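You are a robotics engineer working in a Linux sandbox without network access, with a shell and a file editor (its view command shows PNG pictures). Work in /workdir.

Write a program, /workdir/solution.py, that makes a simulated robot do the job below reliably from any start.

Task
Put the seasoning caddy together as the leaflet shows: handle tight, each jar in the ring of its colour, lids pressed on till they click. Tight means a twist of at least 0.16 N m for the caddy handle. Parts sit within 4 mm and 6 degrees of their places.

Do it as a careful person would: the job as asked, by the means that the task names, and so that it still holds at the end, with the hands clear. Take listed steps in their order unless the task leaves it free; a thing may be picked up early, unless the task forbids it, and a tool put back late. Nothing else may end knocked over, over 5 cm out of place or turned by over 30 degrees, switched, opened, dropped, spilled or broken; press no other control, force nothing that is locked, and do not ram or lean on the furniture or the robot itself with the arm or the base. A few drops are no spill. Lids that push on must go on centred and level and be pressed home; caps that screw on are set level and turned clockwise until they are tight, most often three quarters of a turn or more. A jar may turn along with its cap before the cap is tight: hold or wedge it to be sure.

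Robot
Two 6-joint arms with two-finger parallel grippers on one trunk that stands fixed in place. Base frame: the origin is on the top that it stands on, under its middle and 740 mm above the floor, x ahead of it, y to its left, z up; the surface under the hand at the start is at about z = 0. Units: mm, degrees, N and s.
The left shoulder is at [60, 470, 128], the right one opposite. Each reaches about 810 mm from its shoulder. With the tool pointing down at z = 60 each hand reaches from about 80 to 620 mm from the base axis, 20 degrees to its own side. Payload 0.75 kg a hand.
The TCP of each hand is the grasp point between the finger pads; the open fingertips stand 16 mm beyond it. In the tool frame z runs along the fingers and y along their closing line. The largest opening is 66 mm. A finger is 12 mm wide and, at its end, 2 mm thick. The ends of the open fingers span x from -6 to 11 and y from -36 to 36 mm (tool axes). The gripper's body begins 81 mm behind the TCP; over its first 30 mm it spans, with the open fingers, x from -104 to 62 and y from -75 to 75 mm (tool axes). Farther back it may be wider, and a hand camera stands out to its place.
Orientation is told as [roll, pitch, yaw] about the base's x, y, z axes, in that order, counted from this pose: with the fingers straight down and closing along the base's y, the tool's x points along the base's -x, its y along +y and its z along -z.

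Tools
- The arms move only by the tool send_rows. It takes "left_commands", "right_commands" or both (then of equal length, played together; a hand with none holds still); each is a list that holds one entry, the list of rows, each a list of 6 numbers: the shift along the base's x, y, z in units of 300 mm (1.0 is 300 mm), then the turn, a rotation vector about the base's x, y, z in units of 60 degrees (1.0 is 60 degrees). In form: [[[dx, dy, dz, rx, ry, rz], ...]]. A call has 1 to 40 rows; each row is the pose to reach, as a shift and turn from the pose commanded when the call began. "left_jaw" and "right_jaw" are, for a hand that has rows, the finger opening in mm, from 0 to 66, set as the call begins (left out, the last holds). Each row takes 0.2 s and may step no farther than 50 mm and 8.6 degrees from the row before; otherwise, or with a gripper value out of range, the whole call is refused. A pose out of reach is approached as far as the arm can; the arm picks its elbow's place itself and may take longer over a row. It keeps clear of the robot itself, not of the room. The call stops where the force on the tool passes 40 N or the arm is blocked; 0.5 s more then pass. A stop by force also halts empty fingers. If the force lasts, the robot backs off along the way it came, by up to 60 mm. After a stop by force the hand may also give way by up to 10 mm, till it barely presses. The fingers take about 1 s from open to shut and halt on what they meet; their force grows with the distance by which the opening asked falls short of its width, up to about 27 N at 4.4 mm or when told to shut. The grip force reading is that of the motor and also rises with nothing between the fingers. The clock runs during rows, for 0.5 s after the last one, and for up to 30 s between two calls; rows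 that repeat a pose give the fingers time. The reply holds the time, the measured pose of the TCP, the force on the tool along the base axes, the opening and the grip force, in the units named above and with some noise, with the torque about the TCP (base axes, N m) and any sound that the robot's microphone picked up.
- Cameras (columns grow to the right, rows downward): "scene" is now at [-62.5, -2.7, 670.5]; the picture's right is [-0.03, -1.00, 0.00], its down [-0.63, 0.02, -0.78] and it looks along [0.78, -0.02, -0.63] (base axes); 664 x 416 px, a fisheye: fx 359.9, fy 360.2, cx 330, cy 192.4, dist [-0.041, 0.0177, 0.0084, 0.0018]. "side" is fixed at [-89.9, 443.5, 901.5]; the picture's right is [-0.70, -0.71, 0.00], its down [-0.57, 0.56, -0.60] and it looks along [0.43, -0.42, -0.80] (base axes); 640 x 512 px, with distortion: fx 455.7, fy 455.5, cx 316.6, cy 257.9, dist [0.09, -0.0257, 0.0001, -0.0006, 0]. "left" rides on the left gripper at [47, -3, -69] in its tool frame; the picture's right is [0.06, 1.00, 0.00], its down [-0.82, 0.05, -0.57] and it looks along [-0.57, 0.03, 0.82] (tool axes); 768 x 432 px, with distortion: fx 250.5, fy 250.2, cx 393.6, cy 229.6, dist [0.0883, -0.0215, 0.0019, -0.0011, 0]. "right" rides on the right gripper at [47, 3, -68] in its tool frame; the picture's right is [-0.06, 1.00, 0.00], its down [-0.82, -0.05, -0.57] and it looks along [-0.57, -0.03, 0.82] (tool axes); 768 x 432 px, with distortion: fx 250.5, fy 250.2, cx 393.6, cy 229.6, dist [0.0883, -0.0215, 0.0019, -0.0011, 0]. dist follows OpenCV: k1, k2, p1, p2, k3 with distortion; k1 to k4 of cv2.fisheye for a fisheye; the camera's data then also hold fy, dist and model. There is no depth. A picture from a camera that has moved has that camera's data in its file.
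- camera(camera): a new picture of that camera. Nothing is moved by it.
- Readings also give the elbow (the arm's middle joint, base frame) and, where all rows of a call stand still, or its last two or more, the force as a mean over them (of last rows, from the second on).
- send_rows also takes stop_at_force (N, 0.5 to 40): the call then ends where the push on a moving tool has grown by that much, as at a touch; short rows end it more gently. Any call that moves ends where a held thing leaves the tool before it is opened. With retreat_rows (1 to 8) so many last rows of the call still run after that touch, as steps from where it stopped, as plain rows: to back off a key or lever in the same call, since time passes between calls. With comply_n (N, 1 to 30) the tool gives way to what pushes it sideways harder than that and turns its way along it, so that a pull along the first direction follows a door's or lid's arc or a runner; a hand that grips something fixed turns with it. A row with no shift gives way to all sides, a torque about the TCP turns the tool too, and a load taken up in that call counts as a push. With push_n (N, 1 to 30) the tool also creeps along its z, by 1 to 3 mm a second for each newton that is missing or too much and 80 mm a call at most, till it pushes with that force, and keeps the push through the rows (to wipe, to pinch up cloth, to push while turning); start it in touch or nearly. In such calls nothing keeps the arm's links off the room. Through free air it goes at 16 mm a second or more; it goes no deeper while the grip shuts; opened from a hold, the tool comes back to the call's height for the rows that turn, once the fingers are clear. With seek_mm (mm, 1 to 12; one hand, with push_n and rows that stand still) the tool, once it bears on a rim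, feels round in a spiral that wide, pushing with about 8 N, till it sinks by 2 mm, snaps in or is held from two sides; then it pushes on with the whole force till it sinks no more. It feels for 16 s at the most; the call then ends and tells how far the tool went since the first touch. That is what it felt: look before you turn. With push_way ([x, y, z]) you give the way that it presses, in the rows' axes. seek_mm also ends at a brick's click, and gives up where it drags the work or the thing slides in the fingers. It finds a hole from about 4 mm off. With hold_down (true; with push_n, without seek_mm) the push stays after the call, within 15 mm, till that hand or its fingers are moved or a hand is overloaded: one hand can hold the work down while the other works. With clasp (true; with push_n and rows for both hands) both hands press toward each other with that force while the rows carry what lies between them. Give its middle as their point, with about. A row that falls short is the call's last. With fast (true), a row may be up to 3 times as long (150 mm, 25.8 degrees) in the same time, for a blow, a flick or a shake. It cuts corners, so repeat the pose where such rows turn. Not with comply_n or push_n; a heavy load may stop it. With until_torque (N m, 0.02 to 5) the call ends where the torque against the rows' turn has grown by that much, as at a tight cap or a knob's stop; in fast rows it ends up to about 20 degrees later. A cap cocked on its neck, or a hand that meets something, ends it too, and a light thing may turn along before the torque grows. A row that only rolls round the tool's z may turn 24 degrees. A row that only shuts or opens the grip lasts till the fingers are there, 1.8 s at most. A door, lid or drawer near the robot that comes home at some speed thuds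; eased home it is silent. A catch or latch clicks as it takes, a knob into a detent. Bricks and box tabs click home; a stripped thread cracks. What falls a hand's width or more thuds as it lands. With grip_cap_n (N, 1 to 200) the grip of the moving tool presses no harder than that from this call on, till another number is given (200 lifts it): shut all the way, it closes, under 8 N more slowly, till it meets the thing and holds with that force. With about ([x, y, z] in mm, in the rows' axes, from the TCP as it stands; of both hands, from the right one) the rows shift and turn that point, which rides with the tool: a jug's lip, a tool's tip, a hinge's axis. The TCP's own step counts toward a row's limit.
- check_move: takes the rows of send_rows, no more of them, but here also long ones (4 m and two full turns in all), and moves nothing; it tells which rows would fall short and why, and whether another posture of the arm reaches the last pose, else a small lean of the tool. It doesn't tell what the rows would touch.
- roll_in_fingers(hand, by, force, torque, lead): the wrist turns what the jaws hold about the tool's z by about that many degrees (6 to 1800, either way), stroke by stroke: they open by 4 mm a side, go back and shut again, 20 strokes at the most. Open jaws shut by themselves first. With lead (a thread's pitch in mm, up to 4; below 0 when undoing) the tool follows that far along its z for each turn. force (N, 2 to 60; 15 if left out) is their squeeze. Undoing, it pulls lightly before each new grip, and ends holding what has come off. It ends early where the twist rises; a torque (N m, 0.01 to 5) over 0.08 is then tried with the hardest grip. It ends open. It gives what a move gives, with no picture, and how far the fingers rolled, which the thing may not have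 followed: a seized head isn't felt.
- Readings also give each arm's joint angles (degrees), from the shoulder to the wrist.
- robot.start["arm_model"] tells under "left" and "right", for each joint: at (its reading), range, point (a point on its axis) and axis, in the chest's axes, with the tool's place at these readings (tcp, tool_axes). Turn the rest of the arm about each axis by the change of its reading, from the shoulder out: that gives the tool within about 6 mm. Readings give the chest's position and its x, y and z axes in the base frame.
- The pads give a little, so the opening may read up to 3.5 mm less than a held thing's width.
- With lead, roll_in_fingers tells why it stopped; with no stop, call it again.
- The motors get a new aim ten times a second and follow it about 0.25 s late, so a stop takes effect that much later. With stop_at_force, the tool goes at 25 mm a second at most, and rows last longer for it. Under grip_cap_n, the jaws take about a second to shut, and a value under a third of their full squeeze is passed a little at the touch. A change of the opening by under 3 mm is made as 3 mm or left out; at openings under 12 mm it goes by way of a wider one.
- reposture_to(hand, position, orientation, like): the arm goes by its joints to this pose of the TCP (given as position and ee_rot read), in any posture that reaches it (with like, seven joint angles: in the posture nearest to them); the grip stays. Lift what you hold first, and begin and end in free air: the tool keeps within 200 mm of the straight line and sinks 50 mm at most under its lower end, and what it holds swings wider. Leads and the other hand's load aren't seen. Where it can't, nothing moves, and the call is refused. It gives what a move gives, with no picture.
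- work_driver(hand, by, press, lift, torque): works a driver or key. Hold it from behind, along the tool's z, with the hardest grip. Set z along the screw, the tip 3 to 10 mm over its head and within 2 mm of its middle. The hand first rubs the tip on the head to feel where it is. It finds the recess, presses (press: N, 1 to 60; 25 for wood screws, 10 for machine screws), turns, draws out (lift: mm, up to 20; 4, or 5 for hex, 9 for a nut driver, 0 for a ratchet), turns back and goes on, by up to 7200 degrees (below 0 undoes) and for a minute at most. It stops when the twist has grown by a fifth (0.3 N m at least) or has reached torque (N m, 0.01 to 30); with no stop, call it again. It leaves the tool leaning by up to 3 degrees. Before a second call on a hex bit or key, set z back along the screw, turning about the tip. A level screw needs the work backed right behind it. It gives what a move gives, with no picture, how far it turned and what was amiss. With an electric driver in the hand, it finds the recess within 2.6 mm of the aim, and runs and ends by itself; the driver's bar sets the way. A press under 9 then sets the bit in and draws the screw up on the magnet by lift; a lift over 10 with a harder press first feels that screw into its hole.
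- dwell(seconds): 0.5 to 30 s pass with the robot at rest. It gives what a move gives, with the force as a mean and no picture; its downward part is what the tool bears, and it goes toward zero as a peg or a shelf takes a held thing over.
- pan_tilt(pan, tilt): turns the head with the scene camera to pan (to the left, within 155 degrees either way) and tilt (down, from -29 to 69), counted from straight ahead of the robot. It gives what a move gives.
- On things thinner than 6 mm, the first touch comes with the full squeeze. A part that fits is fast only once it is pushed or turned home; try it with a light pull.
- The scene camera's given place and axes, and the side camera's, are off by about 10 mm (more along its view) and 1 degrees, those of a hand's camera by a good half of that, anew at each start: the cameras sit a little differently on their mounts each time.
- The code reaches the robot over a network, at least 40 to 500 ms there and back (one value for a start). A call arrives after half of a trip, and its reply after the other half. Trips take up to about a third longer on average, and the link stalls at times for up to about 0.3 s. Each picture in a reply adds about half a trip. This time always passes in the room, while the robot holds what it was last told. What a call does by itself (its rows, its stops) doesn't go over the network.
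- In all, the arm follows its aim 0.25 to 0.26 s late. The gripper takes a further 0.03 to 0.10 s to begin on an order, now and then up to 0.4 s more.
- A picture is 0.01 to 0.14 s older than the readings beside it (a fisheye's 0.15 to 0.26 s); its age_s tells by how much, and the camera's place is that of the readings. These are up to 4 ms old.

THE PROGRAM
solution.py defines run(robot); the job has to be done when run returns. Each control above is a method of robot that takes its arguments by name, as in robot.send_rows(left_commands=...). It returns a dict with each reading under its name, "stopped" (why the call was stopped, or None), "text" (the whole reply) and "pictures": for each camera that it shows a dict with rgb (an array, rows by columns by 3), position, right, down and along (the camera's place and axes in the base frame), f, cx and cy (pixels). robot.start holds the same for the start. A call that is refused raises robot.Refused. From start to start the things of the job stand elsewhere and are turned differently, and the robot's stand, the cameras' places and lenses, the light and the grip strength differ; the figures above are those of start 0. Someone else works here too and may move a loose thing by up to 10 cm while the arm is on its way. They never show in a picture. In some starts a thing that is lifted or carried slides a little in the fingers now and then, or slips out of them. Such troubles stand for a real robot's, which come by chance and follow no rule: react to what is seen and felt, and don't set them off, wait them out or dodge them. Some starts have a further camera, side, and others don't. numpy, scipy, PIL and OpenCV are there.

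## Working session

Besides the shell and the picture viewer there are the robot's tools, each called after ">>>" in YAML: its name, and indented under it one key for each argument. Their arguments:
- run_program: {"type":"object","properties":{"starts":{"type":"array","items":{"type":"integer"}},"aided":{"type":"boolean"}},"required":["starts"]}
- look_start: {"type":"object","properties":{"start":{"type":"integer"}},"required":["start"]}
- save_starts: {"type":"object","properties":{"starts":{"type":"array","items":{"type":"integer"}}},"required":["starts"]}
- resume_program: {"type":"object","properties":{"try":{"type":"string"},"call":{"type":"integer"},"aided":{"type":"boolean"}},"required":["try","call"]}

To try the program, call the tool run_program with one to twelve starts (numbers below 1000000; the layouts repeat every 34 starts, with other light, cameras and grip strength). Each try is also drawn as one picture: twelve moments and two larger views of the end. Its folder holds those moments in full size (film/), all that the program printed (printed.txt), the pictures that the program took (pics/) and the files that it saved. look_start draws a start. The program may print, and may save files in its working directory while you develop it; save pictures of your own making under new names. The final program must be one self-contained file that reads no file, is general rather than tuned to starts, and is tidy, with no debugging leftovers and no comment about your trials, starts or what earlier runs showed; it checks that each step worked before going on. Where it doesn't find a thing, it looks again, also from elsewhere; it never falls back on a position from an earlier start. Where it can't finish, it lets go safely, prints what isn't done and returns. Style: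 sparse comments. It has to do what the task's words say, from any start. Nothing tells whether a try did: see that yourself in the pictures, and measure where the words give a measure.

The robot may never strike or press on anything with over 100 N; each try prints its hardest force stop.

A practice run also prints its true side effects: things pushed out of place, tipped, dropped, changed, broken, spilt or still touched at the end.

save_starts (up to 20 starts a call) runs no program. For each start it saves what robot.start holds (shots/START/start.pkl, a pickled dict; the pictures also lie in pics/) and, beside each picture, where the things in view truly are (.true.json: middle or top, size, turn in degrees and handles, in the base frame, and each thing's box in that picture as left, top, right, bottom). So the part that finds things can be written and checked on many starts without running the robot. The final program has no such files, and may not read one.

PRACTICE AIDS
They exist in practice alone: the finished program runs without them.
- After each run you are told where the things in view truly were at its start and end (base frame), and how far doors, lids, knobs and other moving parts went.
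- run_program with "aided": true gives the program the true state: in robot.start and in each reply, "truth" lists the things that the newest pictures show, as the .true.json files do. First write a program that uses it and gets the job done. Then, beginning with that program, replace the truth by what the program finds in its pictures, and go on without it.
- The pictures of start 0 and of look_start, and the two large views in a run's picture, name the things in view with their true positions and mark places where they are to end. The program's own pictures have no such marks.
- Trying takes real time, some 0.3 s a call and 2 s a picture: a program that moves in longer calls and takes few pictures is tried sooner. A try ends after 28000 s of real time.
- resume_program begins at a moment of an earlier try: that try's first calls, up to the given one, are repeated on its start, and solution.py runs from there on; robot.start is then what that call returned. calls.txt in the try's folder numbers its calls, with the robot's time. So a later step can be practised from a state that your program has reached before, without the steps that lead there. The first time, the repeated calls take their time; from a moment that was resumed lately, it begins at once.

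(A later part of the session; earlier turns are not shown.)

```bash
cd /workdir && cat src/j_hands.py
```

```text
# ---------------------------------------------------------------- taking and putting

class Grip:
    """How a kind of thing is held: a point of it lies between the pads at some depth of the fingers."""

    def __init__(self, point, depth, width, opening, pitches, frames=None, foot=((0, 0, 0),), hiding=0.0, sideways=0.0):
        self.width, self.opening, self.narrow, self.foot = width, opening, width + 8, foot
        self.pad = np.array([3.0, 0, depth])
        holds = pose(tool_turn(0, pitches), point) @ flat(*-self.pad)
        self.holds = holds if frames is None else np.concatenate([frame @ holds for frame in frames])
        blind = hiding * np.maximum(-pitches - 7.5, 0) + sideways * (np.abs(pitches) > 35)
        self.blind = np.resize(blind, len(self.holds))  # the cost of a hold that shows the foot badly
        self.turns = pose(spin(2, np.arange(0, 360, 15) if frames is None else np.zeros(1)))


STEEP, FLAT = np.arange(-30, 31, 7.5), np.r_[np.arange(-90, -37, 7.5), np.arange(37.5, 91, 7.5)]
GRIPS = {
    SPACER: Grip((0, 0, 15), 12, 16, 36, np.r_[STEEP, FLAT], hiding=0.03),
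    HANDLE: Grip((0, 0, 32), 12, 12, 46, FLAT[np.abs(FLAT) > 40], hiding=2),
    JAR: Grip((0, 0, 52), 8, 52, 66, np.r_[STEEP, FLAT], sideways=60),
    LID: Grip((0, 0, 19.5), 11.5, 17.6, 40, STEEP),
    SPOON: Grip((0, 0, 85), 8, 9, 30, STEEP, [flat(0, 0, 0, a) for a in (90, -90)], hiding=1),
    PLATE: Grip((0, 0, -3), 10, 30, 52, STEEP, [flat(*42 * side, 0, bearing(side) + a) for side in SIDES for a in (0, 180)], np.c_[PINS, np.zeros(4)]),
}
GRIPS[SPACER].turns = np.concatenate([GRIPS[SPACER].turns, pose(spin(1, 180), 26 * UP) @ GRIPS[SPACER].turns])
HOVER = 50.0


def squared_up(kind, M):
    """The pose of a round thing that leans, turned on its axis so that its y is level."""
    if kind in (PLATE, SPOON) or not 3 < lean_of(M) < 177:
        return M
    return pose(spin(2, bearing(M[:3, 2])) @ spin(1, lean_of(M)), M[:3, 3])


def next_probe(misses, play):
    """The likeliest offset of a hole, given the offsets at which it was missed."""
    spots = grid(6, 0.5)
    odds = (1 + (norm(spots) / 2) ** 2) ** -2
    for miss in misses:
        odds *= 1 - 0.9 / (1 + (norm(spots - miss) / play) ** 4)
    return spots[np.argmax(odds @ (1 / (1 + (norm(spots[:, None] - spots) / play) ** 4)))]


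class Planner(Scout):
    """Chooses arms, holds and places to set things down in between."""

    def costs(self, arm, kind, M, without, holds=None, rise=HOVER, tight=False):
        """What each hold costs at each turn of a thing at this pose; infinite where it can't be had."""
        grip = GRIPS[kind]
        T = M @ grip.turns @ (grip.holds if holds is None else holds)[:, None]
        shape, T = T.shape[:2], T.reshape(-1, 4, 4)
        slack = np.minimum(arm.slack(T), arm.slack(shifted(T, rise * UP)) + 6)
        tilt, heel = 180 - lean_of(T), np.degrees(np.arcsin(np.abs(T[:, 2, 1]).clip(0, 1)))
        cost, fit = np.full(len(T), np.inf), (slack > 1) & (tilt < 61) & (heel < 30)
        if fit.any():
            T, balls = T[fit], hand_balls(grip.narrow if tight else grip.opening)
            room = [self.room(arm, shifted(T, z * UP), balls, without) for z in (0, 6, 22, rise)]
            own = np.min([clearance(arm, shifted(T, z * UP), balls, [Thing(kind, M)]) for z in (3, 15, 30)], 0)
            free = np.minimum(np.min(room[1:], 0), 13 if kind is PLATE or arm.load else own + 4)
            graze = np.maximum(2 - np.minimum(room[0] + 2.5, free), 0)
            cost[fit] = np.where(graze <= 3 * tight, 0.25 * np.maximum(8 - free, 0) ** 2 + 5 * graze ** 2 + 60 * tight, np.inf)
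            cost[fit] += 0.15 * np.maximum(10 - foot_room(arm, T, grip.narrow), 0) ** 2
        cost += 0.02 * np.maximum(18 - slack, 0) ** 2 + (tilt / 20) ** 2 + (heel / 8) ** 2
        return cost.reshape(shape)

    def take_costs(self, thing, without=()):
        """The costs of each arm's holds on a thing. Where it is hemmed in, the fingers open only a little."""
        M = squared_up(thing.kind, thing.pose)
        for tight in (False, True):
            costs = np.array([self.costs(arm, thing.kind, M, [thing, *without], tight=tight).min(1) for arm in self.arms])
            if np.isfinite(costs.min()):
                break
        return costs + self.grudges[thing.kind]

    def put_costs(self, kind, seat, without=()):
        costs = [self.costs(arm, kind, seat.pose, without, rise=max(seat.entry + 25, 40)).min(1) for arm in self.arms]
        return np.array(costs) + GRIPS[kind].blind * bool(seat.on)

    def free_spots(self, thing, r, near, count):
        """Level places on the table or a mat with this much room around, the handiest to some points first."""
        spots = patch((110, 500), (-420, 420), 15)
        others = [other for other in self.things if other is not thing]
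        under = tops(others, spots[:, None] + circle(r + 8, 5, gap=10)[:, :3])
        spots[:, 2] = np.minimum(under.max(1), MAT_TOP)
        low = np.min(gaps(others, spots[:, None] + np.vstack([circle(r + 14, 7, gap=8), circle(r / 2, 7)])[:, :3]), 1)
        cost = sum(np.maximum(norm(spots[:, :2] - point[:2]) - 400, 0) ** 2 for point in near) / 100
        cost += 4 * np.maximum(60 - gaps(others, spots + 60 * UP, 90.0), 0) + 0.05 * norm(spots - self.base.pose[:3, 3])
        cost[(np.ptp(under, axis=1) > 0) | (low < 6) | (norm(spots - thing.middle) < 60)] = np.inf
        best = []
        while len(best) < count and np.isfinite(cost.min()):
            best.append(flat(*spots[cost.argmin()]))
            cost[norm(spots - spots[cost.argmin()]) < 50] = np.inf
        return best

    def spoon_seats(self):
        return [Seat(self.plate, flat(*hole, -WELL, bearing(hole)), WELL, 1.0) for hole in SPOON_HOLES]

    def spare_seats(self, thing, near):
        """Places where a thing can be set down for a while."""
        kind = thing.kind
        if kind is PLATE:
            return [Seat(None, thing.pose @ flat(0, 0, 0, a)) for a in (0, 90, 180, 270)] + [
                Seat(self.base, flat(0, 0, PLATE_TOP, a), 10) for a in (90, 180, 270)]
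        if kind is SPOON:
            return [seat for seat in self.spoon_seats() if self.occupant(kind, seat) in (None, thing)]
        poses = self.free_spots(thing, kind.high[0], near, 5) if kind is not HANDLE else []
        if kind is HANDLE or kind is not LID and abs(thing.pose[2, 2]) < 0.7:
            spots = self.free_spots(thing, max(kind.middle[2], 1.5 * kind.high[0]), near, 3)
            poses += [spot @ laid(kind, a) for spot in spots for a in range(0, 360, 45)]
        return [Seat(None, M) for M in poses]

    def level_seat(self, thing, takes):
        """The handiest place to stand a thing up."""
        def cost(seat):
            puts = self.put_costs(thing.kind, seat, [thing])
            return min((takes + puts).min(), 200 + puts.min())

        seats = [Seat(None, M) for M in self.free_spots(thing, thing.kind.high[0], [self.arms[takes.min(1).argmin()].shoulder], 8)]
        if not seats:
            raise Retry("there is no room to stand the " + thing.name + " up")
        return min(seats, key=cost)

    def plan(self, thing, seat):
        """The thing to move, the arm and hold for it, and where it goes: to its seat, or down for a better hold."""
        takes = self.take_costs(thing)
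        if thing.kind is JAR and lean_of(thing.pose) > 5:
            seat = self.level_seat(thing, takes)
        puts = self.put_costs(thing.kind, seat, [thing])
        best = ((takes + puts).min(), takes + puts, seat)
        if 12 + takes.min() + puts.min() < best[0]:
            near = [self.arms[costs.min(1).argmin()].shoulder for costs in (takes, puts)]
            for spare in self.spare_seats(thing, near):
                between = self.put_costs(thing.kind, spare, [thing])
                cost = 12 + (takes + between).min() + min((between + puts).min(), 100 + between.min())
                if cost < best[0]:
                    best = (cost, takes + between, spare)
        if best[0] > 60 and thing.kind is not PLATE:
            thing, best = self.make_room(thing, puts) or (thing, best)
        if not np.isfinite(best[0]):
            raise Retry("no hold on the " + thing.name + " gets it to its place", thing)
        side, hold = np.unravel_index(best[1].argmin(), best[1].shape)
        dbg('plan', thing.name, thing.middle, lean_of(thing.pose), self.arms[side].side, 'hold', hold, 'cost', best[0], takes.min(), puts.min(), 'to', best[2].pose[:3, 3], lean_of(best[2].pose), best[2] is seat)  #DBG
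        return thing, side, hold, best[2]

    def make_room(self, thing, puts):
        """A neighbour that is in the way of a good hold on a thing, and a plan to set it aside."""
        def worth(takes):
            return min((takes + puts).min(), 40 + takes.min(), 999)

        now = worth(self.take_costs(thing))
        others = [other for other in self.all_of(SPACER, HANDLE, JAR, LID) if other is not thing and not other.done]
        for other in sorted(others, key=lambda other: norm(other.middle - thing.middle))[:3]:
            if worth(self.take_costs(thing, [other])) < now - 20:
                takes = self.take_costs(other)
                options = [(takes + self.put_costs(other.kind, spare, [other]), spare) for spare in self.spare_seats(other, [other.middle])
                           if norm(spare.pose[:3, 3] - thing.middle) > 110]
                best = min(((costs.min(), costs, spare) for costs, spare in options), key=lambda option: option[0], default=(np.inf,))
                if np.isfinite(best[0]):
                    return other, best

    def best_turn(self, arm, kind, M, hold, without, rise=HOVER, tight=False):
        turns = GRIPS[kind].turns
        cost = self.costs(arm, kind, M, without, hold[None], rise, tight)[0] + np.abs(arm.joints(M @ turns @ hold)[:, 5] - arm.q[5]) / 120
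        if not np.isfinite(cost.min()):
            raise Retry("no free hold on the " + kind.name)
        return turns[cost.argmin()]


class Hands(Planner):
    """Takes things and puts them on their seats, guided by the hand's camera."""

    def spot(self, thing, view, strict=False):
        """Corrects the pose of a thing from a close view."""
        for other in self.all_of(JAR, LID, HANDLE, SPOON):
            if other is not thing and (thing.kind is PLATE or norm(other.middle - view.pose[:3, 3]) < norm(thing.middle - view.pose[:3, 3]) - 30):
                view.hide_thing(other.kind, other.pose)
        least, score = {SPOON: 0.12, JAR: 0.48 if strict else 0.36}.get(thing.kind, 0.25), -1
        free = np.r_[np.ones(5), 0.01 if thing.kind is SPOON else 1]  # seen edge-on, a spoon doesn't show its turn
        if thing.seat and thing.seat.on:
            score, M = examine(thing.kind, [thing.pose], [view], 1, free * (0.8 if thing.kind is JAR else 2))
        if score < min(1.4 * least, 0.5):
            score, M = examine(thing.kind, [thing.pose], [view], 4 if thing.kind is SPOON else 10, free * 3, 5)
        dbg('  spot', thing.name, score, apart(M, thing.pose), versus(thing.kind, M))  #DBG
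        show(view, 'spot', (thing.kind.shape, M))  #DBG
        if score < least:
            raise Retry("the " + thing.name + " is not where it was thought to be", thing)
        thing.pose = M

    def reach_for(self, arm, thing, hold):
        """Brings the open fingers around a thing."""
        kind, grip = thing.kind, GRIPS[thing.kind]
        thing.pose = squared_up(kind, thing.pose)
        tight = np.isinf(self.costs(arm, kind, thing.pose, [thing], hold[None]).min())
        thing.pose = thing.pose @ self.best_turn(arm, kind, thing.pose, hold, [thing], tight=tight)
        T, out = thing.pose @ hold, unit((thing.middle - arm.shoulder) * [1, 1, 0])
        aside = np.clip(8 - foot_room(arm, T, grip.opening), 0, 25)
        self.travel(arm, shifted(T, aside * out + HOVER * UP), grip.opening)
        self.spot(thing, self.shoot(arm))
        T = thing.pose @ hold
        if tight or aside > 2:
            arm.set_jaw(grip.narrow)
            T = shifted(T, np.clip(6 - foot_room(arm, T, grip.narrow), 0, 4) * (out - T[:3, 1] * (out @ T[:3, 1])) * [1, 1, 0])
        arm.follow(np.array([shifted(T, z * UP) for z in (36, 24, 14)]))
        arm.arrive(shifted(T, 3.5 * UP), [grip.pad], 1.3, 3, 0.6)
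        if arm.force[2] < BUMP:
            arm.sink_to(T)
        if norm(apart(arm.tool, T)[:3]) > 6 or arm.force[2] > BUMP:
            raise Retry("the fingers don't get around the " + thing.name, thing)

    @staticmethod
    def shut(arm, thing, width):
        arm.set_jaw(0)
        if abs(arm.width + 1.5 - width) > 4.5:
            raise Retry("the fingers missed the " + thing.name, thing)

    def take(self, arm, thing, hold):
        self.reach_for(arm, thing, hold)
        T, pad = thing.pose @ hold, flat(*GRIPS[thing.kind].pad)
        self.shut(arm, thing, GRIPS[thing.kind].width)
        dbg('  closed', arm.width, twist(inverse(T) @ arm.tool))  #DBG
        stray = twist(inverse(arm.tool @ pad) @ T @ pad) * [1, 0, 1, 0, 1, 0]
        thing.seat = None
        arm.load, arm.grip = thing, pad @ untwist(stray) @ inverse(hold @ pad)
        arm.rise(HOVER)
        self.feel_load(arm)

    @staticmethod
    def feel_load(arm):
        thing = arm.load
        if arm.width < GRIPS[thing.kind].width - 6:
            arm.load = None
            thing.pose = shifted(thing.pose, (carry(arm.tool @ arm.grip, thing.kind.middle) - thing.middle) * [1, 1, 0])
            raise Retry("the " + thing.name + " has slipped out of the fingers", thing)

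    def check_load(self, arm, view, doubt):
        """Measures how the load sits in the fingers. In doubt, it may have slid or tipped by much."""
        self.feel_load(arm)
        kind, tool = arm.load.kind, arm.tool
        frame, M = tool @ flat(*GRIPS[kind].pad), tool @ arm.grip
        heels = np.arange(-8, 9, 4) if kind in (JAR, LID) else np.zeros(1)
        tips = frame @ pose((spin(0, heels)[:, None] @ spin(1, np.arange(-16, 17, 2))).reshape(-1, 3, 3)) @ inverse(frame) @ M
        if kind is SPOON:
            shown = stick_alone(view, M)
            guesses = peaks(kind.held, tips, [shown], np.outer(np.arange(-3, 3.1, 0.5), tool[:3, 1]), 1.2, 1)
            spread, lead = [0.7, 1, 0.7, 2, 3, 1], 1.0
        else:
            shown = view
            guesses = peaks(kind.held, tips, [shown], grid(12, 1) @ tool[:3, [0, 2, 1]].T, 2.0, 10)
            spread, lead = [2, 0.7, 2, 1.5, 4, 3], 1.25 if doubt else 1.5
        fits = [Fit(kind.held, M, [shown], [1, 0.7, 1, 1, 2, 3], (4, 3, 2, 1.5), frame),
                max((Fit(kind.held, guess, [shown], spread, (4, 3, 2, 1.5), frame) for _, guess in guesses), key=lambda fit: fit.support)]
        found = fits[int(fits[1].support > lead * fits[0].support)].pose
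        dbg('  load', arm.width, *[x for fit in fits for x in (fit.share, fit.count, twist(inverse(frame) @ fit.pose @ inverse(M) @ frame))], 'alt' * (found is not fits[0].pose), versus(kind, found))  #DBG
        show(view, 'load', (kind.held, found))  #DBG
        arm.grip = inverse(tool) @ found
        view.hide_thing(kind, found)

    def check_caddy(self, view):
        """Corrects the pose of the caddy from a close view."""
        shown, shape = self.caddy()
        moved = search(shape, [shown.pose @ flat(0, 0, 0, a) for a in range(-6, 7, 2)], [view], grid(8, 1), 1.2)[1]
        fits = [Fit(shape, M, [view], [2, 2, 0.7, 0.15, 0.15, 0.7], (4, 3, 2, 1.5)) for M in (shown.pose, moved)]
        fit = fits[int(fits[1].share > fits[0].share + 0.12)]
        dbg('  caddy', *[x for fit in fits for x in (fit.share, fit.count, apart(fit.pose, shown.pose))], versus(shown.kind, fit.pose))  #DBG
        show(view, 'caddy', (shape, fit.pose))  #DBG
        if fit.count > 40 and fit.share < 0.3:
            raise Retry("the caddy is not where it was", self.base)
        if fit.count > 40:
            self.move_caddy(levelled(fit.pose) @ inverse(shown.pose) @ self.base.pose)

    def line_up(self, arm, seat, turned, doubt):
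        """Holds the load over its seat and measures both; tells by how far the aim had to be mended."""
        thing = arm.load
        self.travel(arm, shifted(seat.pose @ turned @ inverse(arm.grip), (seat.entry + 22) * UP))
        view, before = self.shoot(arm), inverse(seat.pose) @ arm.tool @ arm.grip
        self.check_load(arm, view, doubt)
        if seat.on and thing is not self.plate:
            self.check_caddy(view)
        return norm(apart(inverse(seat.pose) @ arm.tool @ arm.grip, before)[:2])

    def put(self, arm, seat):
        """Feels for the seat with the load, and looks anew after every few misses."""
        thing, misses, arm.clicked = arm.load, [], False
        turned = self.best_turn(arm, thing.kind, seat.pose, inverse(arm.grip), [thing], seat.entry + 25)
        for attempt in range(14):
            if attempt in (0, 2, 6, 10) and self.line_up(arm, seat, turned, attempt > 0) > 1.2:
                misses = []
            T, foot = seat.pose @ turned @ inverse(arm.grip), carry(arm.grip @ inverse(turned), GRIPS[thing.kind].foot)
            aim = shifted(T, next_probe(misses, seat.play))
            arm.arrive(shifted(aim, (seat.entry + 4) * UP), foot, 0.6 * seat.play if seat.on else 3.0)
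            touch = self.lower(arm, aim, seat.entry, 3.5 if thing.kind is JAR else 5.5)
            miss = np.mean(carry(touch, foot) - carry(T, foot), 0)
            dbg('   probe', aim[:2, 3] - T[:2, 3], miss - seat.entry * UP)  #DBG
            home = miss[2] < max(seat.entry - {SPACER: 10, JAR: 25}.get(thing.kind, 20), 3.5)
            if not seat.on or (self.press(arm, home) if thing.kind is LID else home):
                return self.let_go(arm, seat, turned)
            misses.append(miss * [1, 1, 0])
            arm.rise(max(seat.entry + 8 - miss[2], 4), learn=0.0)
            if miss[2] > seat.entry + 12:
                raise Retry("something is in the way of the " + thing.name, seat.on)
            if thing.kind is SPOON and 1.5 < abs(miss[2] - seat.entry) < 10:
                arm.grip = arm.grip @ flat(0, 0, seat.entry - miss[2])
        raise Retry("the " + thing.name + " doesn't go into its place", self.base)

    @staticmethod
    def lower(arm, home, entry, push):
        """Lowers the hand step by step, gently at the entry and at home, till the load bears; gives the pose of the first touch."""
        high, idle, poses = entry + 4, arm.force[2], []
        lead = arm.tool[:3, 3] - home[:3, 3] - high * UP
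        if lead[2] > 3 and idle > BUMP:
            return arm.tool
        while high > -10:
            high -= 3.5 if high > entry - 5 else np.clip(high - 2, 3.5, 9)
            arm.sink_to(shifted(home, high * UP))
            now, lag = arm.tool[2, 3] - home[2, 3], arm.tool[:3, 3] - home[:3, 3] - high * UP - lead
            poses.append(arm.tool)
            dbg('    sink', high, now, arm.force - idle * UP, (arm.tool - home)[:2, 3])  #DBG
            if arm.force[2] - idle > (push if now > 2 else 3.5) or lag[2] > (7 if now > 2 else 4) or norm(lag[:2]) > 6:
                break
        return next(T for T in poses if T[2, 3] < poses[-1][2, 3] + 1)

    @staticmethod
    def press(arm, home):
        """Presses ever harder on what is nearly home; tells whether it has clicked in."""
        for _ in range(14 * home):
            if arm.clicked or norm(arm.force) > 34 or arm.push(2.5)["stopped"]:
                break
            dbg('    press', arm.tool[:3, 3], arm.force, 'snap' * arm.clicked)  #DBG
        return arm.clicked

    def let_go(self, arm, seat, turned):
        thing, arm.load = arm.load, None
        thing.seat, thing.pose = seat, seat.pose @ turned
        if thing.kind is LID and seat.on:
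            seat.thing, thing.done = thing, True
        arm.relax()
        arm.set_jaw(GRIPS[thing.kind].opening)
        arm.rise(HOVER)
        if thing.kind is SPOON:
            M = self.look_on(seat, SPOON, self.look(thing.middle + 40 * UP, 170, 25 * seat.pose[:2, 0], [arm]))
            if M is None:
                raise Retry("the spoon doesn't show in its hole", thing)
            thing.pose = M
        elif not thing.done:
            self.spot(thing, self.shoot(arm), strict=True)
```

```bash
cd /workdir && cat src/k_job.py; cat dev/t109.py; cat dev/t110.py
```

```text
# ---------------------------------------------------------------- the job

TIGHT = 0.18  # N m, with a margin


class Job(Hands):
    def __init__(self, robot):
        super().__init__(robot)
        self.twist, self.grudges = 0.0, {kind: np.zeros((2, len(grip.holds))) for kind, grip in GRIPS.items()}
        self.kept = {}  #DBG

    def insist(self, step, tries):
        """Repeats a step till it tells that it is through, and mends what goes wrong."""
        trouble, faults = None, 0
        for _ in range(tries):
            try:
                if trouble:
                    self.recover(trouble.doubted)
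                trouble = None
                checkpoint(self)  #DBG
                if step():
                    return
            except Retry as why:
                dbg('RETRY', why)  #DBG
                trouble, faults = why, faults + 1
                if faults > 7:
                    break
        raise GiveUp(trouble or "too many tries")

    def fill(self, kind, seats):
        """Moves one thing of this kind toward its seat; tells whether all seats are filled."""
        self.find_all(kind)
        for thing in self.all_of(kind):
            if thing.seat in seats and not thing.seat.thing and thing.seat.holds(thing):
                thing.seat.thing, thing.done = thing, True
                dbg('DONE', thing.name, apart(thing.pose, thing.seat.pose)[:3], self.arms[0].clock, self.arms[1].clock)  #DBG
        if all(seat.thing for seat in seats):
            return True
        thing, seat = self.next_pair(kind, [seat for seat in seats if not seat.thing])
        if kind is not LID and seat.holds(thing):
            thing.seat = seat
        else:
            self.move(*self.plan(thing, seat))
        return False

    def move(self, thing, side, choice, seat):
        """Takes a thing and puts it on a seat. A hold that fails is the less liked from then on."""
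        arm, hold = self.arms[side], GRIPS[thing.kind].holds[choice]
        if thing is self.plate and seat.on:
            self.travel(arm, shifted(seat.pose @ hold, 60 * UP), 66)
            self.check_caddy(self.shoot(arm))
        try:
            self.take(arm, thing, hold)
            self.put(arm, seat)
        except Retry:
            self.grudges[thing.kind][side] += 1 + 4 * (np.arange(len(GRIPS[thing.kind].holds)) == choice)
            raise

    def next_pair(self, kind, seats):
        """The seat that is hardest to fill, and the handiest thing for it."""
        things = [thing for thing in self.all_of(kind) if not thing.done]
        takes = [self.take_costs(thing) for thing in things]
        pairs = []
        for seat in seats:
            puts, occupant = self.put_costs(kind, seat, things), self.occupant(kind, seat)
            options = [(min((take + puts).min(), 14 + take.min() + puts.min(), 999), i) for i, take in enumerate(takes)
                       if seat.colour in (None, things[i].colour) and occupant in (None, things[i])]
            if options:
                cost, i = min(options)
                pairs.append((np.mean([min(option[0], 60) for option in options]) if cost < 999 else -1, things[i], seat))
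        if not pairs:
            raise Retry("a " + kind.name + " is missing")
        return max(pairs, key=lambda pair: pair[0])[1:]

    def set_down(self, arm):
        """Puts the load on one of the handiest spare places."""
        thing = arm.load
        seats = self.spare_seats(thing, [arm.shoulder])
        costs = [self.costs(arm, thing.kind, seat.pose, [thing], inverse(arm.grip)[None]).min() + 50 * (seat.on is self.base)
                 for seat in seats]
        for seat in [seats[i] for i in np.argsort(costs) if np.isfinite(costs[i])][:3]:
            try:
                return self.put(arm, seat)
            except Retry:
                if not arm.load:
                    raise
        raise Retry("there is no room to set down the " + thing.name)

    def lay_down(self, arm):
        """Lowers a load where it is, till it bears, and lets go of it."""
        idle = arm.force[2]
        while arm.load:
            arm.sink(6)
            if arm.force[2] > idle + 8 or self.room(arm, arm.tool[None], self.balls(arm, arm.width))[0] < -8:
                arm.load = None
                self.free_hand(arm)

    def free_hand(self, arm):
        if arm.load:
            arm.relax()
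            arm.set_jaw(0)
            self.feel_load(arm)
            self.set_down(arm)
        elif not arm.parked:
            arm.relax()
            arm.set_jaw(max(arm.width, 20) + 10)
            arm.rise(40)

    def recover(self, doubted):
        for arm in self.arms:
            self.free_hand(arm)
        if doubted in (self.plate, self.base):
            self.find_large(doubted)
        elif doubted in self.things:
            self.find_again(doubted)

    def tighten(self):
        """Screws the handle down stroke by stroke, bearing on it so that the base stays; tells whether it is tight."""
        handle, hold = self.all_of(HANDLE)[0], pose(DOWNWARD, 86 * UP)
        arm = min(self.arms, key=lambda arm: self.costs(arm, HANDLE, handle.pose, [handle], hold[None]).min())
        self.reach_for(arm, handle, hold)
        arm.roll_to(-164)
        friction = np.mean([arm.roll_to(angle) for angle in range(-159, -143, 3)])
        for stroke in range(9):
            self.shut(arm, handle, 27.5)
            arm.sink(1.5)
            twist = 0.0
            while arm.meant[5] < 136 and twist < 0.5 * TIGHT:
                if arm.roll_to(arm.meant[5] + 16) - friction > 0.6 * TIGHT:
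                    twist = np.mean([arm.roll_to(arm.meant[5] + 2) for _ in range(6)][1:]) - friction
                    dbg('  twist', stroke, arm.q[5], friction, twist, arm.force)  #DBG
            arm.set_jaw(46)
            arm.sink(-0.8)
            sure, self.twist = twist > 1.4 * TIGHT or self.twist >= TIGHT, max(self.twist, twist)
            self.check_caddy(self.shoot(arm))
            if sure:
                break
            arm.roll_to(-144)
        arm.rise(HOVER)
        handle.pose = self.base.pose @ flat(0, 0, PLATE_TOP)
        return self.twist >= TIGHT

    def steps(self):
        """The leaflet's steps: a kind of thing and its seats."""
        yield SPACER, [Seat(self.base, flat(*pin, BOARD_TOP), 36) for pin in PINS]
        yield PLATE, [Seat(self.base, flat(0, 0, PLATE_TOP), 10, 1.2)]
        yield HANDLE, [Seat(self.base, flat(0, 0, PLATE_TOP + 4), 8, 1.3)]
        yield JAR, [Seat(self.plate, flat(*ring, -WELL), WELL, 1.5, colour) for colour, ring in self.rings.items()]
        yield LID, [Seat(jar, flat(0, 0, 63), 3.5) for jar in self.all_of(JAR)]
        yield SPOON, self.spoon_seats()

    def work(self):
        """Takes the steps in their order, and goes back to an earlier one that has come undone."""
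        steps = []
        for kind, seats in self.steps():
            seats = self.kept.setdefault(kind, seats)  #DBG
            steps.append((kind, seats))
            self.insist(lambda: all(self.fill(*step) for step in steps), 10 + 4 * len(seats))
            if kind is HANDLE:
                if self.twist >= TIGHT: continue  #DBG
                self.insist(self.tighten, 3)

    def wind_up(self):
        """Frees the hands, takes them out of the way and tells what isn't done."""
        for step, arm in itertools.product((self.free_hand, self.lay_down, self.park), self.arms):
            try:
                step(arm)
            except Retry as why:
                print(f"The {arm.side} hand: {why}")
        for kind in (SPACER, PLATE, HANDLE, JAR, LID, SPOON):
            short = max(self.LOOSE.count(kind), 1) - sum(thing.done for thing in self.all_of(kind))
            if short:
                print(f"Not done: {short} x {kind.name}")
        if self.twist < TIGHT:
            print("Not done: the handle isn't tight")


def run(robot):
    job = Job(robot)
    try:
        job.take_stock()
        job.work()
    except (GiveUp, Retry) as why:
        print("Can't go on:", why)
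    finally:
        job.wind_up()
from rp import *
import time
def test(run,ck,a,b,colour,mid,drop=()):
    R=Replay(run,ck); job=R.job; views=[R.view(n) for n in R.shots(a,b)]
    T={}
    for n in R.shots(a,b):
        R.view(n); t=DBG['truth']; t=t['things'] if isinstance(t,dict) else t
        for x in t: T[x['name']]=x
    DBG['truth']=list(T.values())
    things=[t for t in job.things if not(t.kind is JAR and t.colour in (colour,*drop))]
    DBG['out']=sys.stdout; t0=time.time(); print('==',run,a,colour,len(views))
    f=stray_jars(views,*[np.clip([at-150,at+150],*e) for at,e in zip(mid,job.table)],things)
    print([(j.colour,j.middle.round()) for j in f],'%.0fs'%(time.time()-t0)); DBG['out']=None
test('040_start102',538,481,486,'red',(331,-167))
test('040_start102',593,585,593,'white',(250,-210),['red'])
test('040_start102',627,619,627,'white',(320,-210),['red'])
test('036_start102',456,450,456,'red',(336,-191))
test('036_start102',512,505,512,'red',(258,-169))
from rp import *
ims=[]
for ck,a,b,c in [(593,585,593,(248,-208,36)),(627,619,627,(318,-211,36))]:
    R=Replay('040_start102',ck); job=R.job; views=[R.view(n) for n in R.shots(a,b)]
    poses=[shifted(laid(JAR,h),np.array([*c[:2],10.])) for h in range(0,360,10)]
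    for s,M in peaks(JAR.shape,poses,views,grid(6,2),2.5,3):
        sc,M2=examine(JAR,[M],views,2); print('%.2f'%s,carry(M,JAR.middle).round(),round(bearing(M[:3,2])),'-> %.2f'%sc,carry(M2,JAR.middle).round(),round(lean_of(M2)),[round(search(JAR.shape,[M2],[v],np.zeros((1,3)),1.2)[0],2) for v in views])
    M=peaks(JAR.shape,poses,views,grid(6,2),2.5,1)[0][1]
    ims+=[overlay(v,[(JAR.shape,M)],'auto') for v in views]
    print([(round(float(s),2),carry(M,JAR.middle).round(),round(lean_of(M))) for s,M in tumbles(np.array(c)*1.,views,job.things,8)])
sheet(ims,3,420)
```

View /workdir/view/a.png

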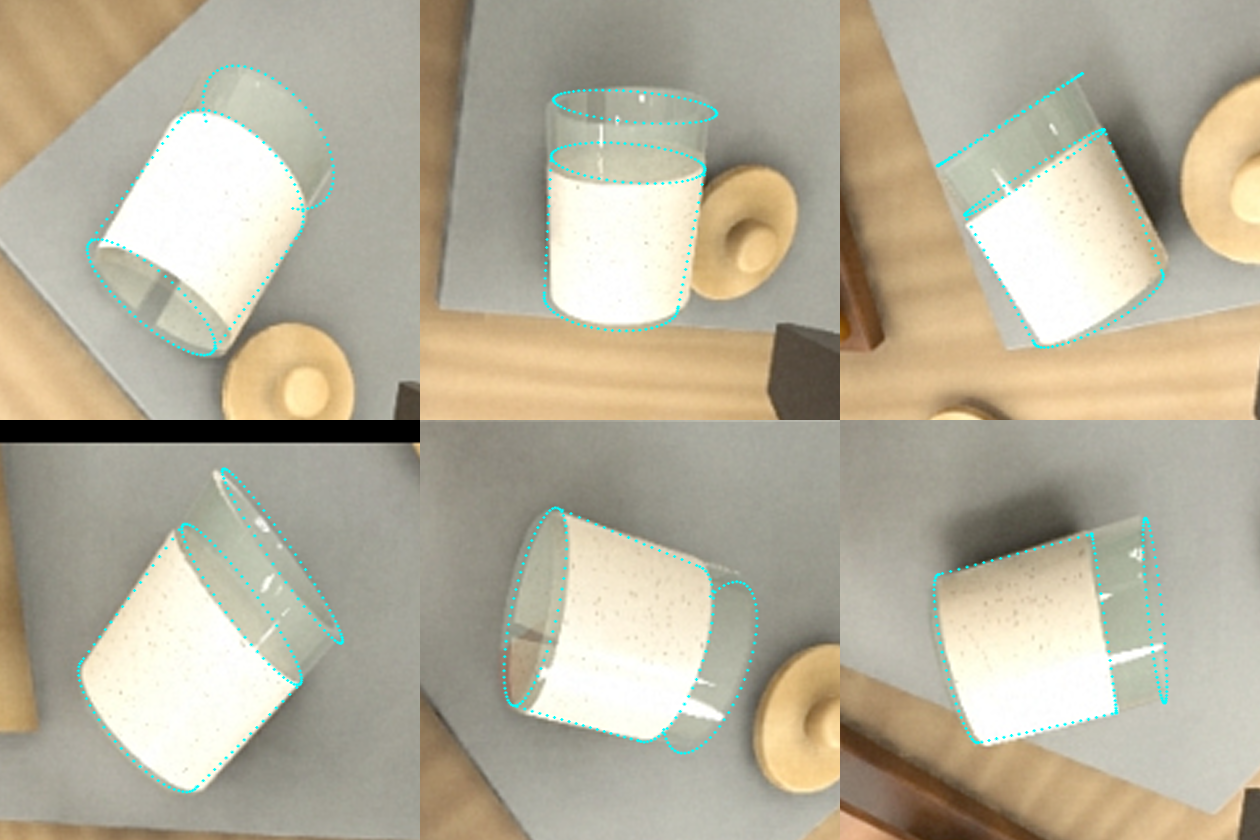

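```bash
cd /workdir && cat src/c_view.py
```

```text
# ---------------------------------------------------------------- pictures

FINGER_RIM = np.array([(-29, 200, -60), (-29, 7.9, -60), (-1.7, 0.3, 16.5), (8.7, 0, 16.5), (20.6, 30, -46), (22.5, 200, -46)])


def camera_pose(picture):
    R = Rotation.from_matrix(np.c_[picture["right"], picture["down"], picture["along"]]).as_matrix()
    return pose(R, picture["position"])


def sample(image, uv):
    """Interpolated values at pixel places of any shape."""
    spots = np.ascontiguousarray(uv, np.float32).reshape(-1, 2)
    count = len(spots)
    spots = np.concatenate([spots, np.zeros((1024 - count % 1024, 2), np.float32)]).reshape(-1, 1024, 2)
    values = cv2.remap(image, spots, None, cv2.INTER_LINEAR, borderMode=cv2.BORDER_REPLICATE)
    return values.reshape((-1,) + image.shape[2:])[:count].reshape(uv.shape[:-1] + image.shape[2:])


class View:
    """A picture and its camera. A hand camera's pose follows the arm's calibration."""

    def __init__(self, picture, arm=None):
        self.picture, self.arm = picture, arm
        self.stand = camera_pose(picture)
        self.grains = {}
        if arm:
            self.q = backward(shifted(self.stand @ inverse(arm.lens), -arm.shoulder))
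            self.width = arm.width
        self.unmask()

    @property
    def pose(self):
        return self.arm.tool_at(self.q) @ self.arm.mount() if self.arm else self.stand

    def pixels(self, points):
        """Pixel places of points in the camera's frame."""
        p, k = self.picture, self.picture["dist"]
        depth = np.maximum(points[..., 2], 1e-3)
        x, y = points[..., 0] / depth, points[..., 1] / depth
        r2 = x * x + y * y + 1e-12
        if p["model"] == "fisheye":
            t = np.arctan(np.sqrt(r2))
            t2 = np.minimum(t * t, 1.5)
            gain = t * (1 + t2 * (k[0] + t2 * (k[1] + t2 * (k[2] + t2 * k[3])))) / np.sqrt(r2)
            u, v = x * gain, y * gain
        else:
            t2 = np.minimum(r2, 3.2)
            gain = 1 + t2 * (k[0] + t2 * (k[1] + t2 * k[4]))
            near = t2 / r2
            u = x * gain + near * (2 * k[2] * x * y + k[3] * (r2 + 2 * x * x))
            v = y * gain + near * (2 * k[3] * x * y + k[2] * (r2 + 2 * y * y))
        return np.clip(np.stack([p["f"] * u + p["cx"], p["fy"] * v + p["cy"]], -1), -3000, 3000)

    def project(self, points):
        return self.pixels(carry(inverse(self.pose), points))

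    def ground(self, uv, z):
        """Where the rays through these pixels meet a level plane."""
        uv = np.asarray(uv, float)
        rays = np.zeros(uv.shape[:-1] + (3,)) + UP
        for _ in range(12):
            gain = 1 + np.sum(rays[..., :2] ** 2, -1, keepdims=True) * (self.picture["model"] == "fisheye")
            rays[..., :2] += 0.85 * gain * (uv - self.pixels(rays)) / self.picture["f"]
        C = self.pose
        rays = rays @ C[:3, :3].T
        return C[:3, 3] + rays * (z - C[2, 3]) / np.minimum(rays[..., 2:], -1e-3)

    def sees(self, uv):
        rows, columns = self.free.shape
        return self.free[np.clip(uv[..., 1].astype(int), 0, rows - 1), np.clip(uv[..., 0].astype(int), 0, columns - 1)] > 0

    def hide(self, outline, margin=3):
        """Masks a polygon of pixel places."""
        outline = [np.round(outline).astype(np.int32)]
        cv2.fillPoly(self.free, outline, 0)
        cv2.polylines(self.free, outline, True, 0, 2 * margin)

    def hide_thing(self, kind, M):
        local = carry(inverse(self.pose) @ M, kind.skin)
        if (local[:, 2] > 10).any():
            self.hide(cv2.convexHull(self.pixels(local[local[:, 2] > 10]).astype(np.float32))[:, 0])

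    def unmask(self):
        self.free = np.zeros(self.picture["rgb"].shape[:2], np.uint8)
        self.free[4:-4, 4:-4] = 1
        if self.arm:
            rim = np.vstack([np.linspace(a, b, 12) for a, b in zip(FINGER_RIM, FINGER_RIM[1:])]) + [0, self.width / 2, 0]
            for side in (1, -1):
                self.hide(self.pixels(carry(inverse(self.arm.mount()), rim * [1, side, 1])))

    def despeckled(self):
        size = 9 if self.arm else 3
        return cv2.medianBlur(cv2.medianBlur(self.picture["rgb"], size), size)

    @functools.lru_cache(6)
    def image(self, manner=None):
        """The picture, softened; in the manner "smooth" it is rid of speckles."""
        rgb = self.despeckled if manner == "smooth" else self.picture["rgb"]
        return cv2.GaussianBlur(rgb.astype(np.float32), (0, 0), 0.7)

    def grain(self, uv, manner, blur):
        """The way that edges run at these pixels, as the cosine and sine of twice their normal's angle."""
        shrink = 2 if blur > 2 else 1
        if (manner, blur) not in self.grains:
            soft = cv2.GaussianBlur(40 * np.log(self.image(manner) + 25), (0, 0), blur)
            gx, gy = (cv2.Sobel(soft, -1, *way)[::shrink, ::shrink] * (blur + 0.7) / 8 for way in ((1, 0), (0, 1)))
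            xx, xy, yy = (cv2.transform(g, np.ones((1, 3))) for g in (gx * gx, gx * gy, gy * gy))
            self.grains[manner, blur] = (128 + 127 * cv2.merge([xx - yy, 2 * xy]) / (xx + yy + 3)[..., None]).round().astype(np.uint8)
        return (sample(self.grains[manner, blur], uv / shrink).astype(np.float32) - 128) / 127

    def tint(self, points, manner=None):
        """The logarithms of red to green and of green to blue at these points."""
        uv = self.project(points)
        tint = -np.diff(np.log(sample(self.image(manner), uv) + 8))
        return np.where(self.sees(uv)[..., None], tint, np.nan)


def traced(view, T, points, tangents):
    """Pixel places and normals of edge points at pose T in the camera's frame."""
    uv = view.pixels(carry(T, points))
    along = unit(view.pixels(carry(T, points + 0.2 * tangents)) - uv)
    return uv, along[..., ::-1] * [1, -1]


def find_edges(image, uv, normals, reach):
    """For each point, the offset along its normal and the strength of the likeliest edge."""
    steps = np.arange(-reach - 1, reach + 1.01, 0.5)
    spots = uv[:, None] + steps[:, None] * normals[:, None]
    aside = 1.2 * normals[:, None, ::-1] * [1, -1]
    profile = sample(image, np.stack([spots - aside, spots, spots + aside])).mean(0)
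    rise = 40 * norm(profile[:, 2:] - profile[:, :-2]) / (profile.mean((1, 2))[:, None] + 25)
    steps = steps[1:-1]
    peak = (rise[:, 1:-1] >= rise[:, :-2]) & (rise[:, 1:-1] > rise[:, 2:])
    merit = peak * np.sqrt(rise[:, 1:-1]) * np.exp(-(steps[1:-1] / reach) ** 2)
    i, j = np.arange(len(uv)), merit.argmax(1) + 1
    a, b, c = rise[i, j - 1], rise[i, j], rise[i, j + 1]
    return steps[j] + 0.5 * np.clip(0.5 * (a - c) / (a - 2 * b + c - 1e-9), -1, 1), b * (merit.max(1) > 0)


class Fit:
    """The pose of a shape, fitted to the edges in some views. Spread is the prior on its twist in a frame."""

    def __init__(self, shape, M, views, spread, reaches=(5, 3, 2, 1.5), frame=None, prior=None):
        prior, cameras = M if prior is None else prior, [view.pose for view in views]
        A = np.eye(6)
        if frame is not None:
            A[:3, 3:] = np.radians(np.cross(np.eye(3), frame[:3, 3] - M[:3, 3]).T)
            A = np.kron(np.eye(2), frame[:3, :3].T) @ A
        stiffness = A.T @ (A / np.square(spread)[:, None])
        for reach in reaches:
            rows = [self.measure(shape, M, view, C, reach) for view, C in zip(views, cameras)]
            J, offsets, strength = (np.concatenate(part) for part in zip(*rows))
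            step = np.zeros(6)
            for scale in (0.6, 0.4, 0.3, 0.25):
                miss = offsets - J @ step
                weight = np.clip(strength / 2.5 - 0.2, 0, 1) / (1 + (miss / (scale * reach)) ** 2) ** 2 / 0.5 ** 2
                self.information = J.T @ (J * weight[:, None])
                step = np.linalg.solve(self.information + stiffness, J.T @ (weight * offsets) - stiffness @ apart(M, prior))
            M = pose(turn(step[3:]) @ M[:3, :3], M[:3, 3] + step[:3])
        self.pose, self.count, self.support = M, len(miss), np.sum((np.abs(miss) < 0.6) * np.clip(strength - 0.5, 0, 1))
        self.share = self.support / (self.count + 3)

    @staticmethod
    def measure(shape, M, view, C, reach):
        T = inverse(C) @ M
        points, tangents = shape.edges(inverse(T)[:3, 3])
        uv, normals = traced(view, T, points, tangents)
        seen = view.sees(uv) & view.sees(uv + reach * normals) & view.sees(uv - reach * normals)
        points, uv, normals = points[seen], uv[seen], normals[seen]
        pull = np.einsum("anb,nb->na", view.pixels(carry(T, points) + 0.1 * C[:3, None, :3]) - uv, normals) / 0.1
        J = np.c_[pull, np.radians(np.cross(points @ M[:3, :3].T, pull))]
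        return (J,) + find_edges(view.image(shape.manner), uv, normals, reach)


def outline_score(shape, M, shifts, view, blur):
    """How well edges run along the shape's outline at each shift of its pose, and the share in sight."""
    C = view.pose
    T = inverse(C) @ M
    points, tangents = shape.edges(inverse(T)[:3, 3], coarse=True)
    normals = traced(view, T, points, tangents)[1]
    uv = view.pixels((carry(T, points) + (shifts @ C[:3, :3])[:, None]).astype(np.float32))
    nx, ny = normals.T.astype(np.float32)
    grain, seen = view.grain(uv, shape.manner, blur), view.sees(uv)
    return np.mean(seen * (grain[..., 0] * (nx * nx - ny * ny) + grain[..., 1] * 2 * nx * ny), 1), seen.mean(1)


def grid(half, step):
    line = np.arange(-(half // step), half // step + 1) * step
    return np.array([(x, y, 0.0) for x in line for y in line])


def peaks(shape, poses, views, shifts, blur, count):
    """The best scores and poses, no two alike, among these poses, each tried at all shifts."""
    score, seen = np.sum([[outline_score(shape, M, shifts, view, blur) for M in poses] for view in views], 0).swapaxes(0, 1)
    score, best = score / (seen + 0.25), []
    ends = carry(np.array(poses), [(0, 0, 0), (0, 20, 60)])[:, None] + shifts[:, None]
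    for _ in range(count):
        i, j = np.unravel_index(score.argmax(), score.shape)
        best.append((score[i, j], shifted(poses[i], shifts[j])))
        score[norm(ends - ends[i, j]).max(-1) < 2.9] = -9
    return best


def search(shape, poses, views, shifts, blur):
    return peaks(shape, poses, views, shifts, blur, 1)[0]


def stick_alone(view, M):
    """The view in the shades that best tell a stick, which points away from the camera, from what lies around its tip."""
    tip, back = view.project(carry(M, [(0, 0, 0), (0, 0, 25)]))
    rgb, around = cv2.GaussianBlur(view.image(), (0, 0), 0.8), grid(24, 2)[:, :2]
    around = around[(around[:, 1] < 4) & (np.abs(around[:, 0]) < 19) & ((np.abs(around[:, 0]) > 13) | (around[:, 1] < -12))]
    stick = sample(rgb, np.linspace(tip, back, 8)[3:, None] + [(-3, 0), (0, 0), (3, 0)]).reshape(-1, 3)
    ground = sample(rgb, tip + around)
    contrast = stick.mean(0) - ground.mean(0)
    weights = np.linalg.solve(np.cov(stick.T) + np.cov(ground.T) + 2 * np.eye(3), contrast)
    shade = 50 + 150 * np.clip((rgb - ground.mean(0)) @ weights / (contrast @ weights + 1e-6), 0, 1)
    return View(dict(view.picture, rgb=np.dstack([shade] * 3).astype(np.uint8)), view.arm)
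```

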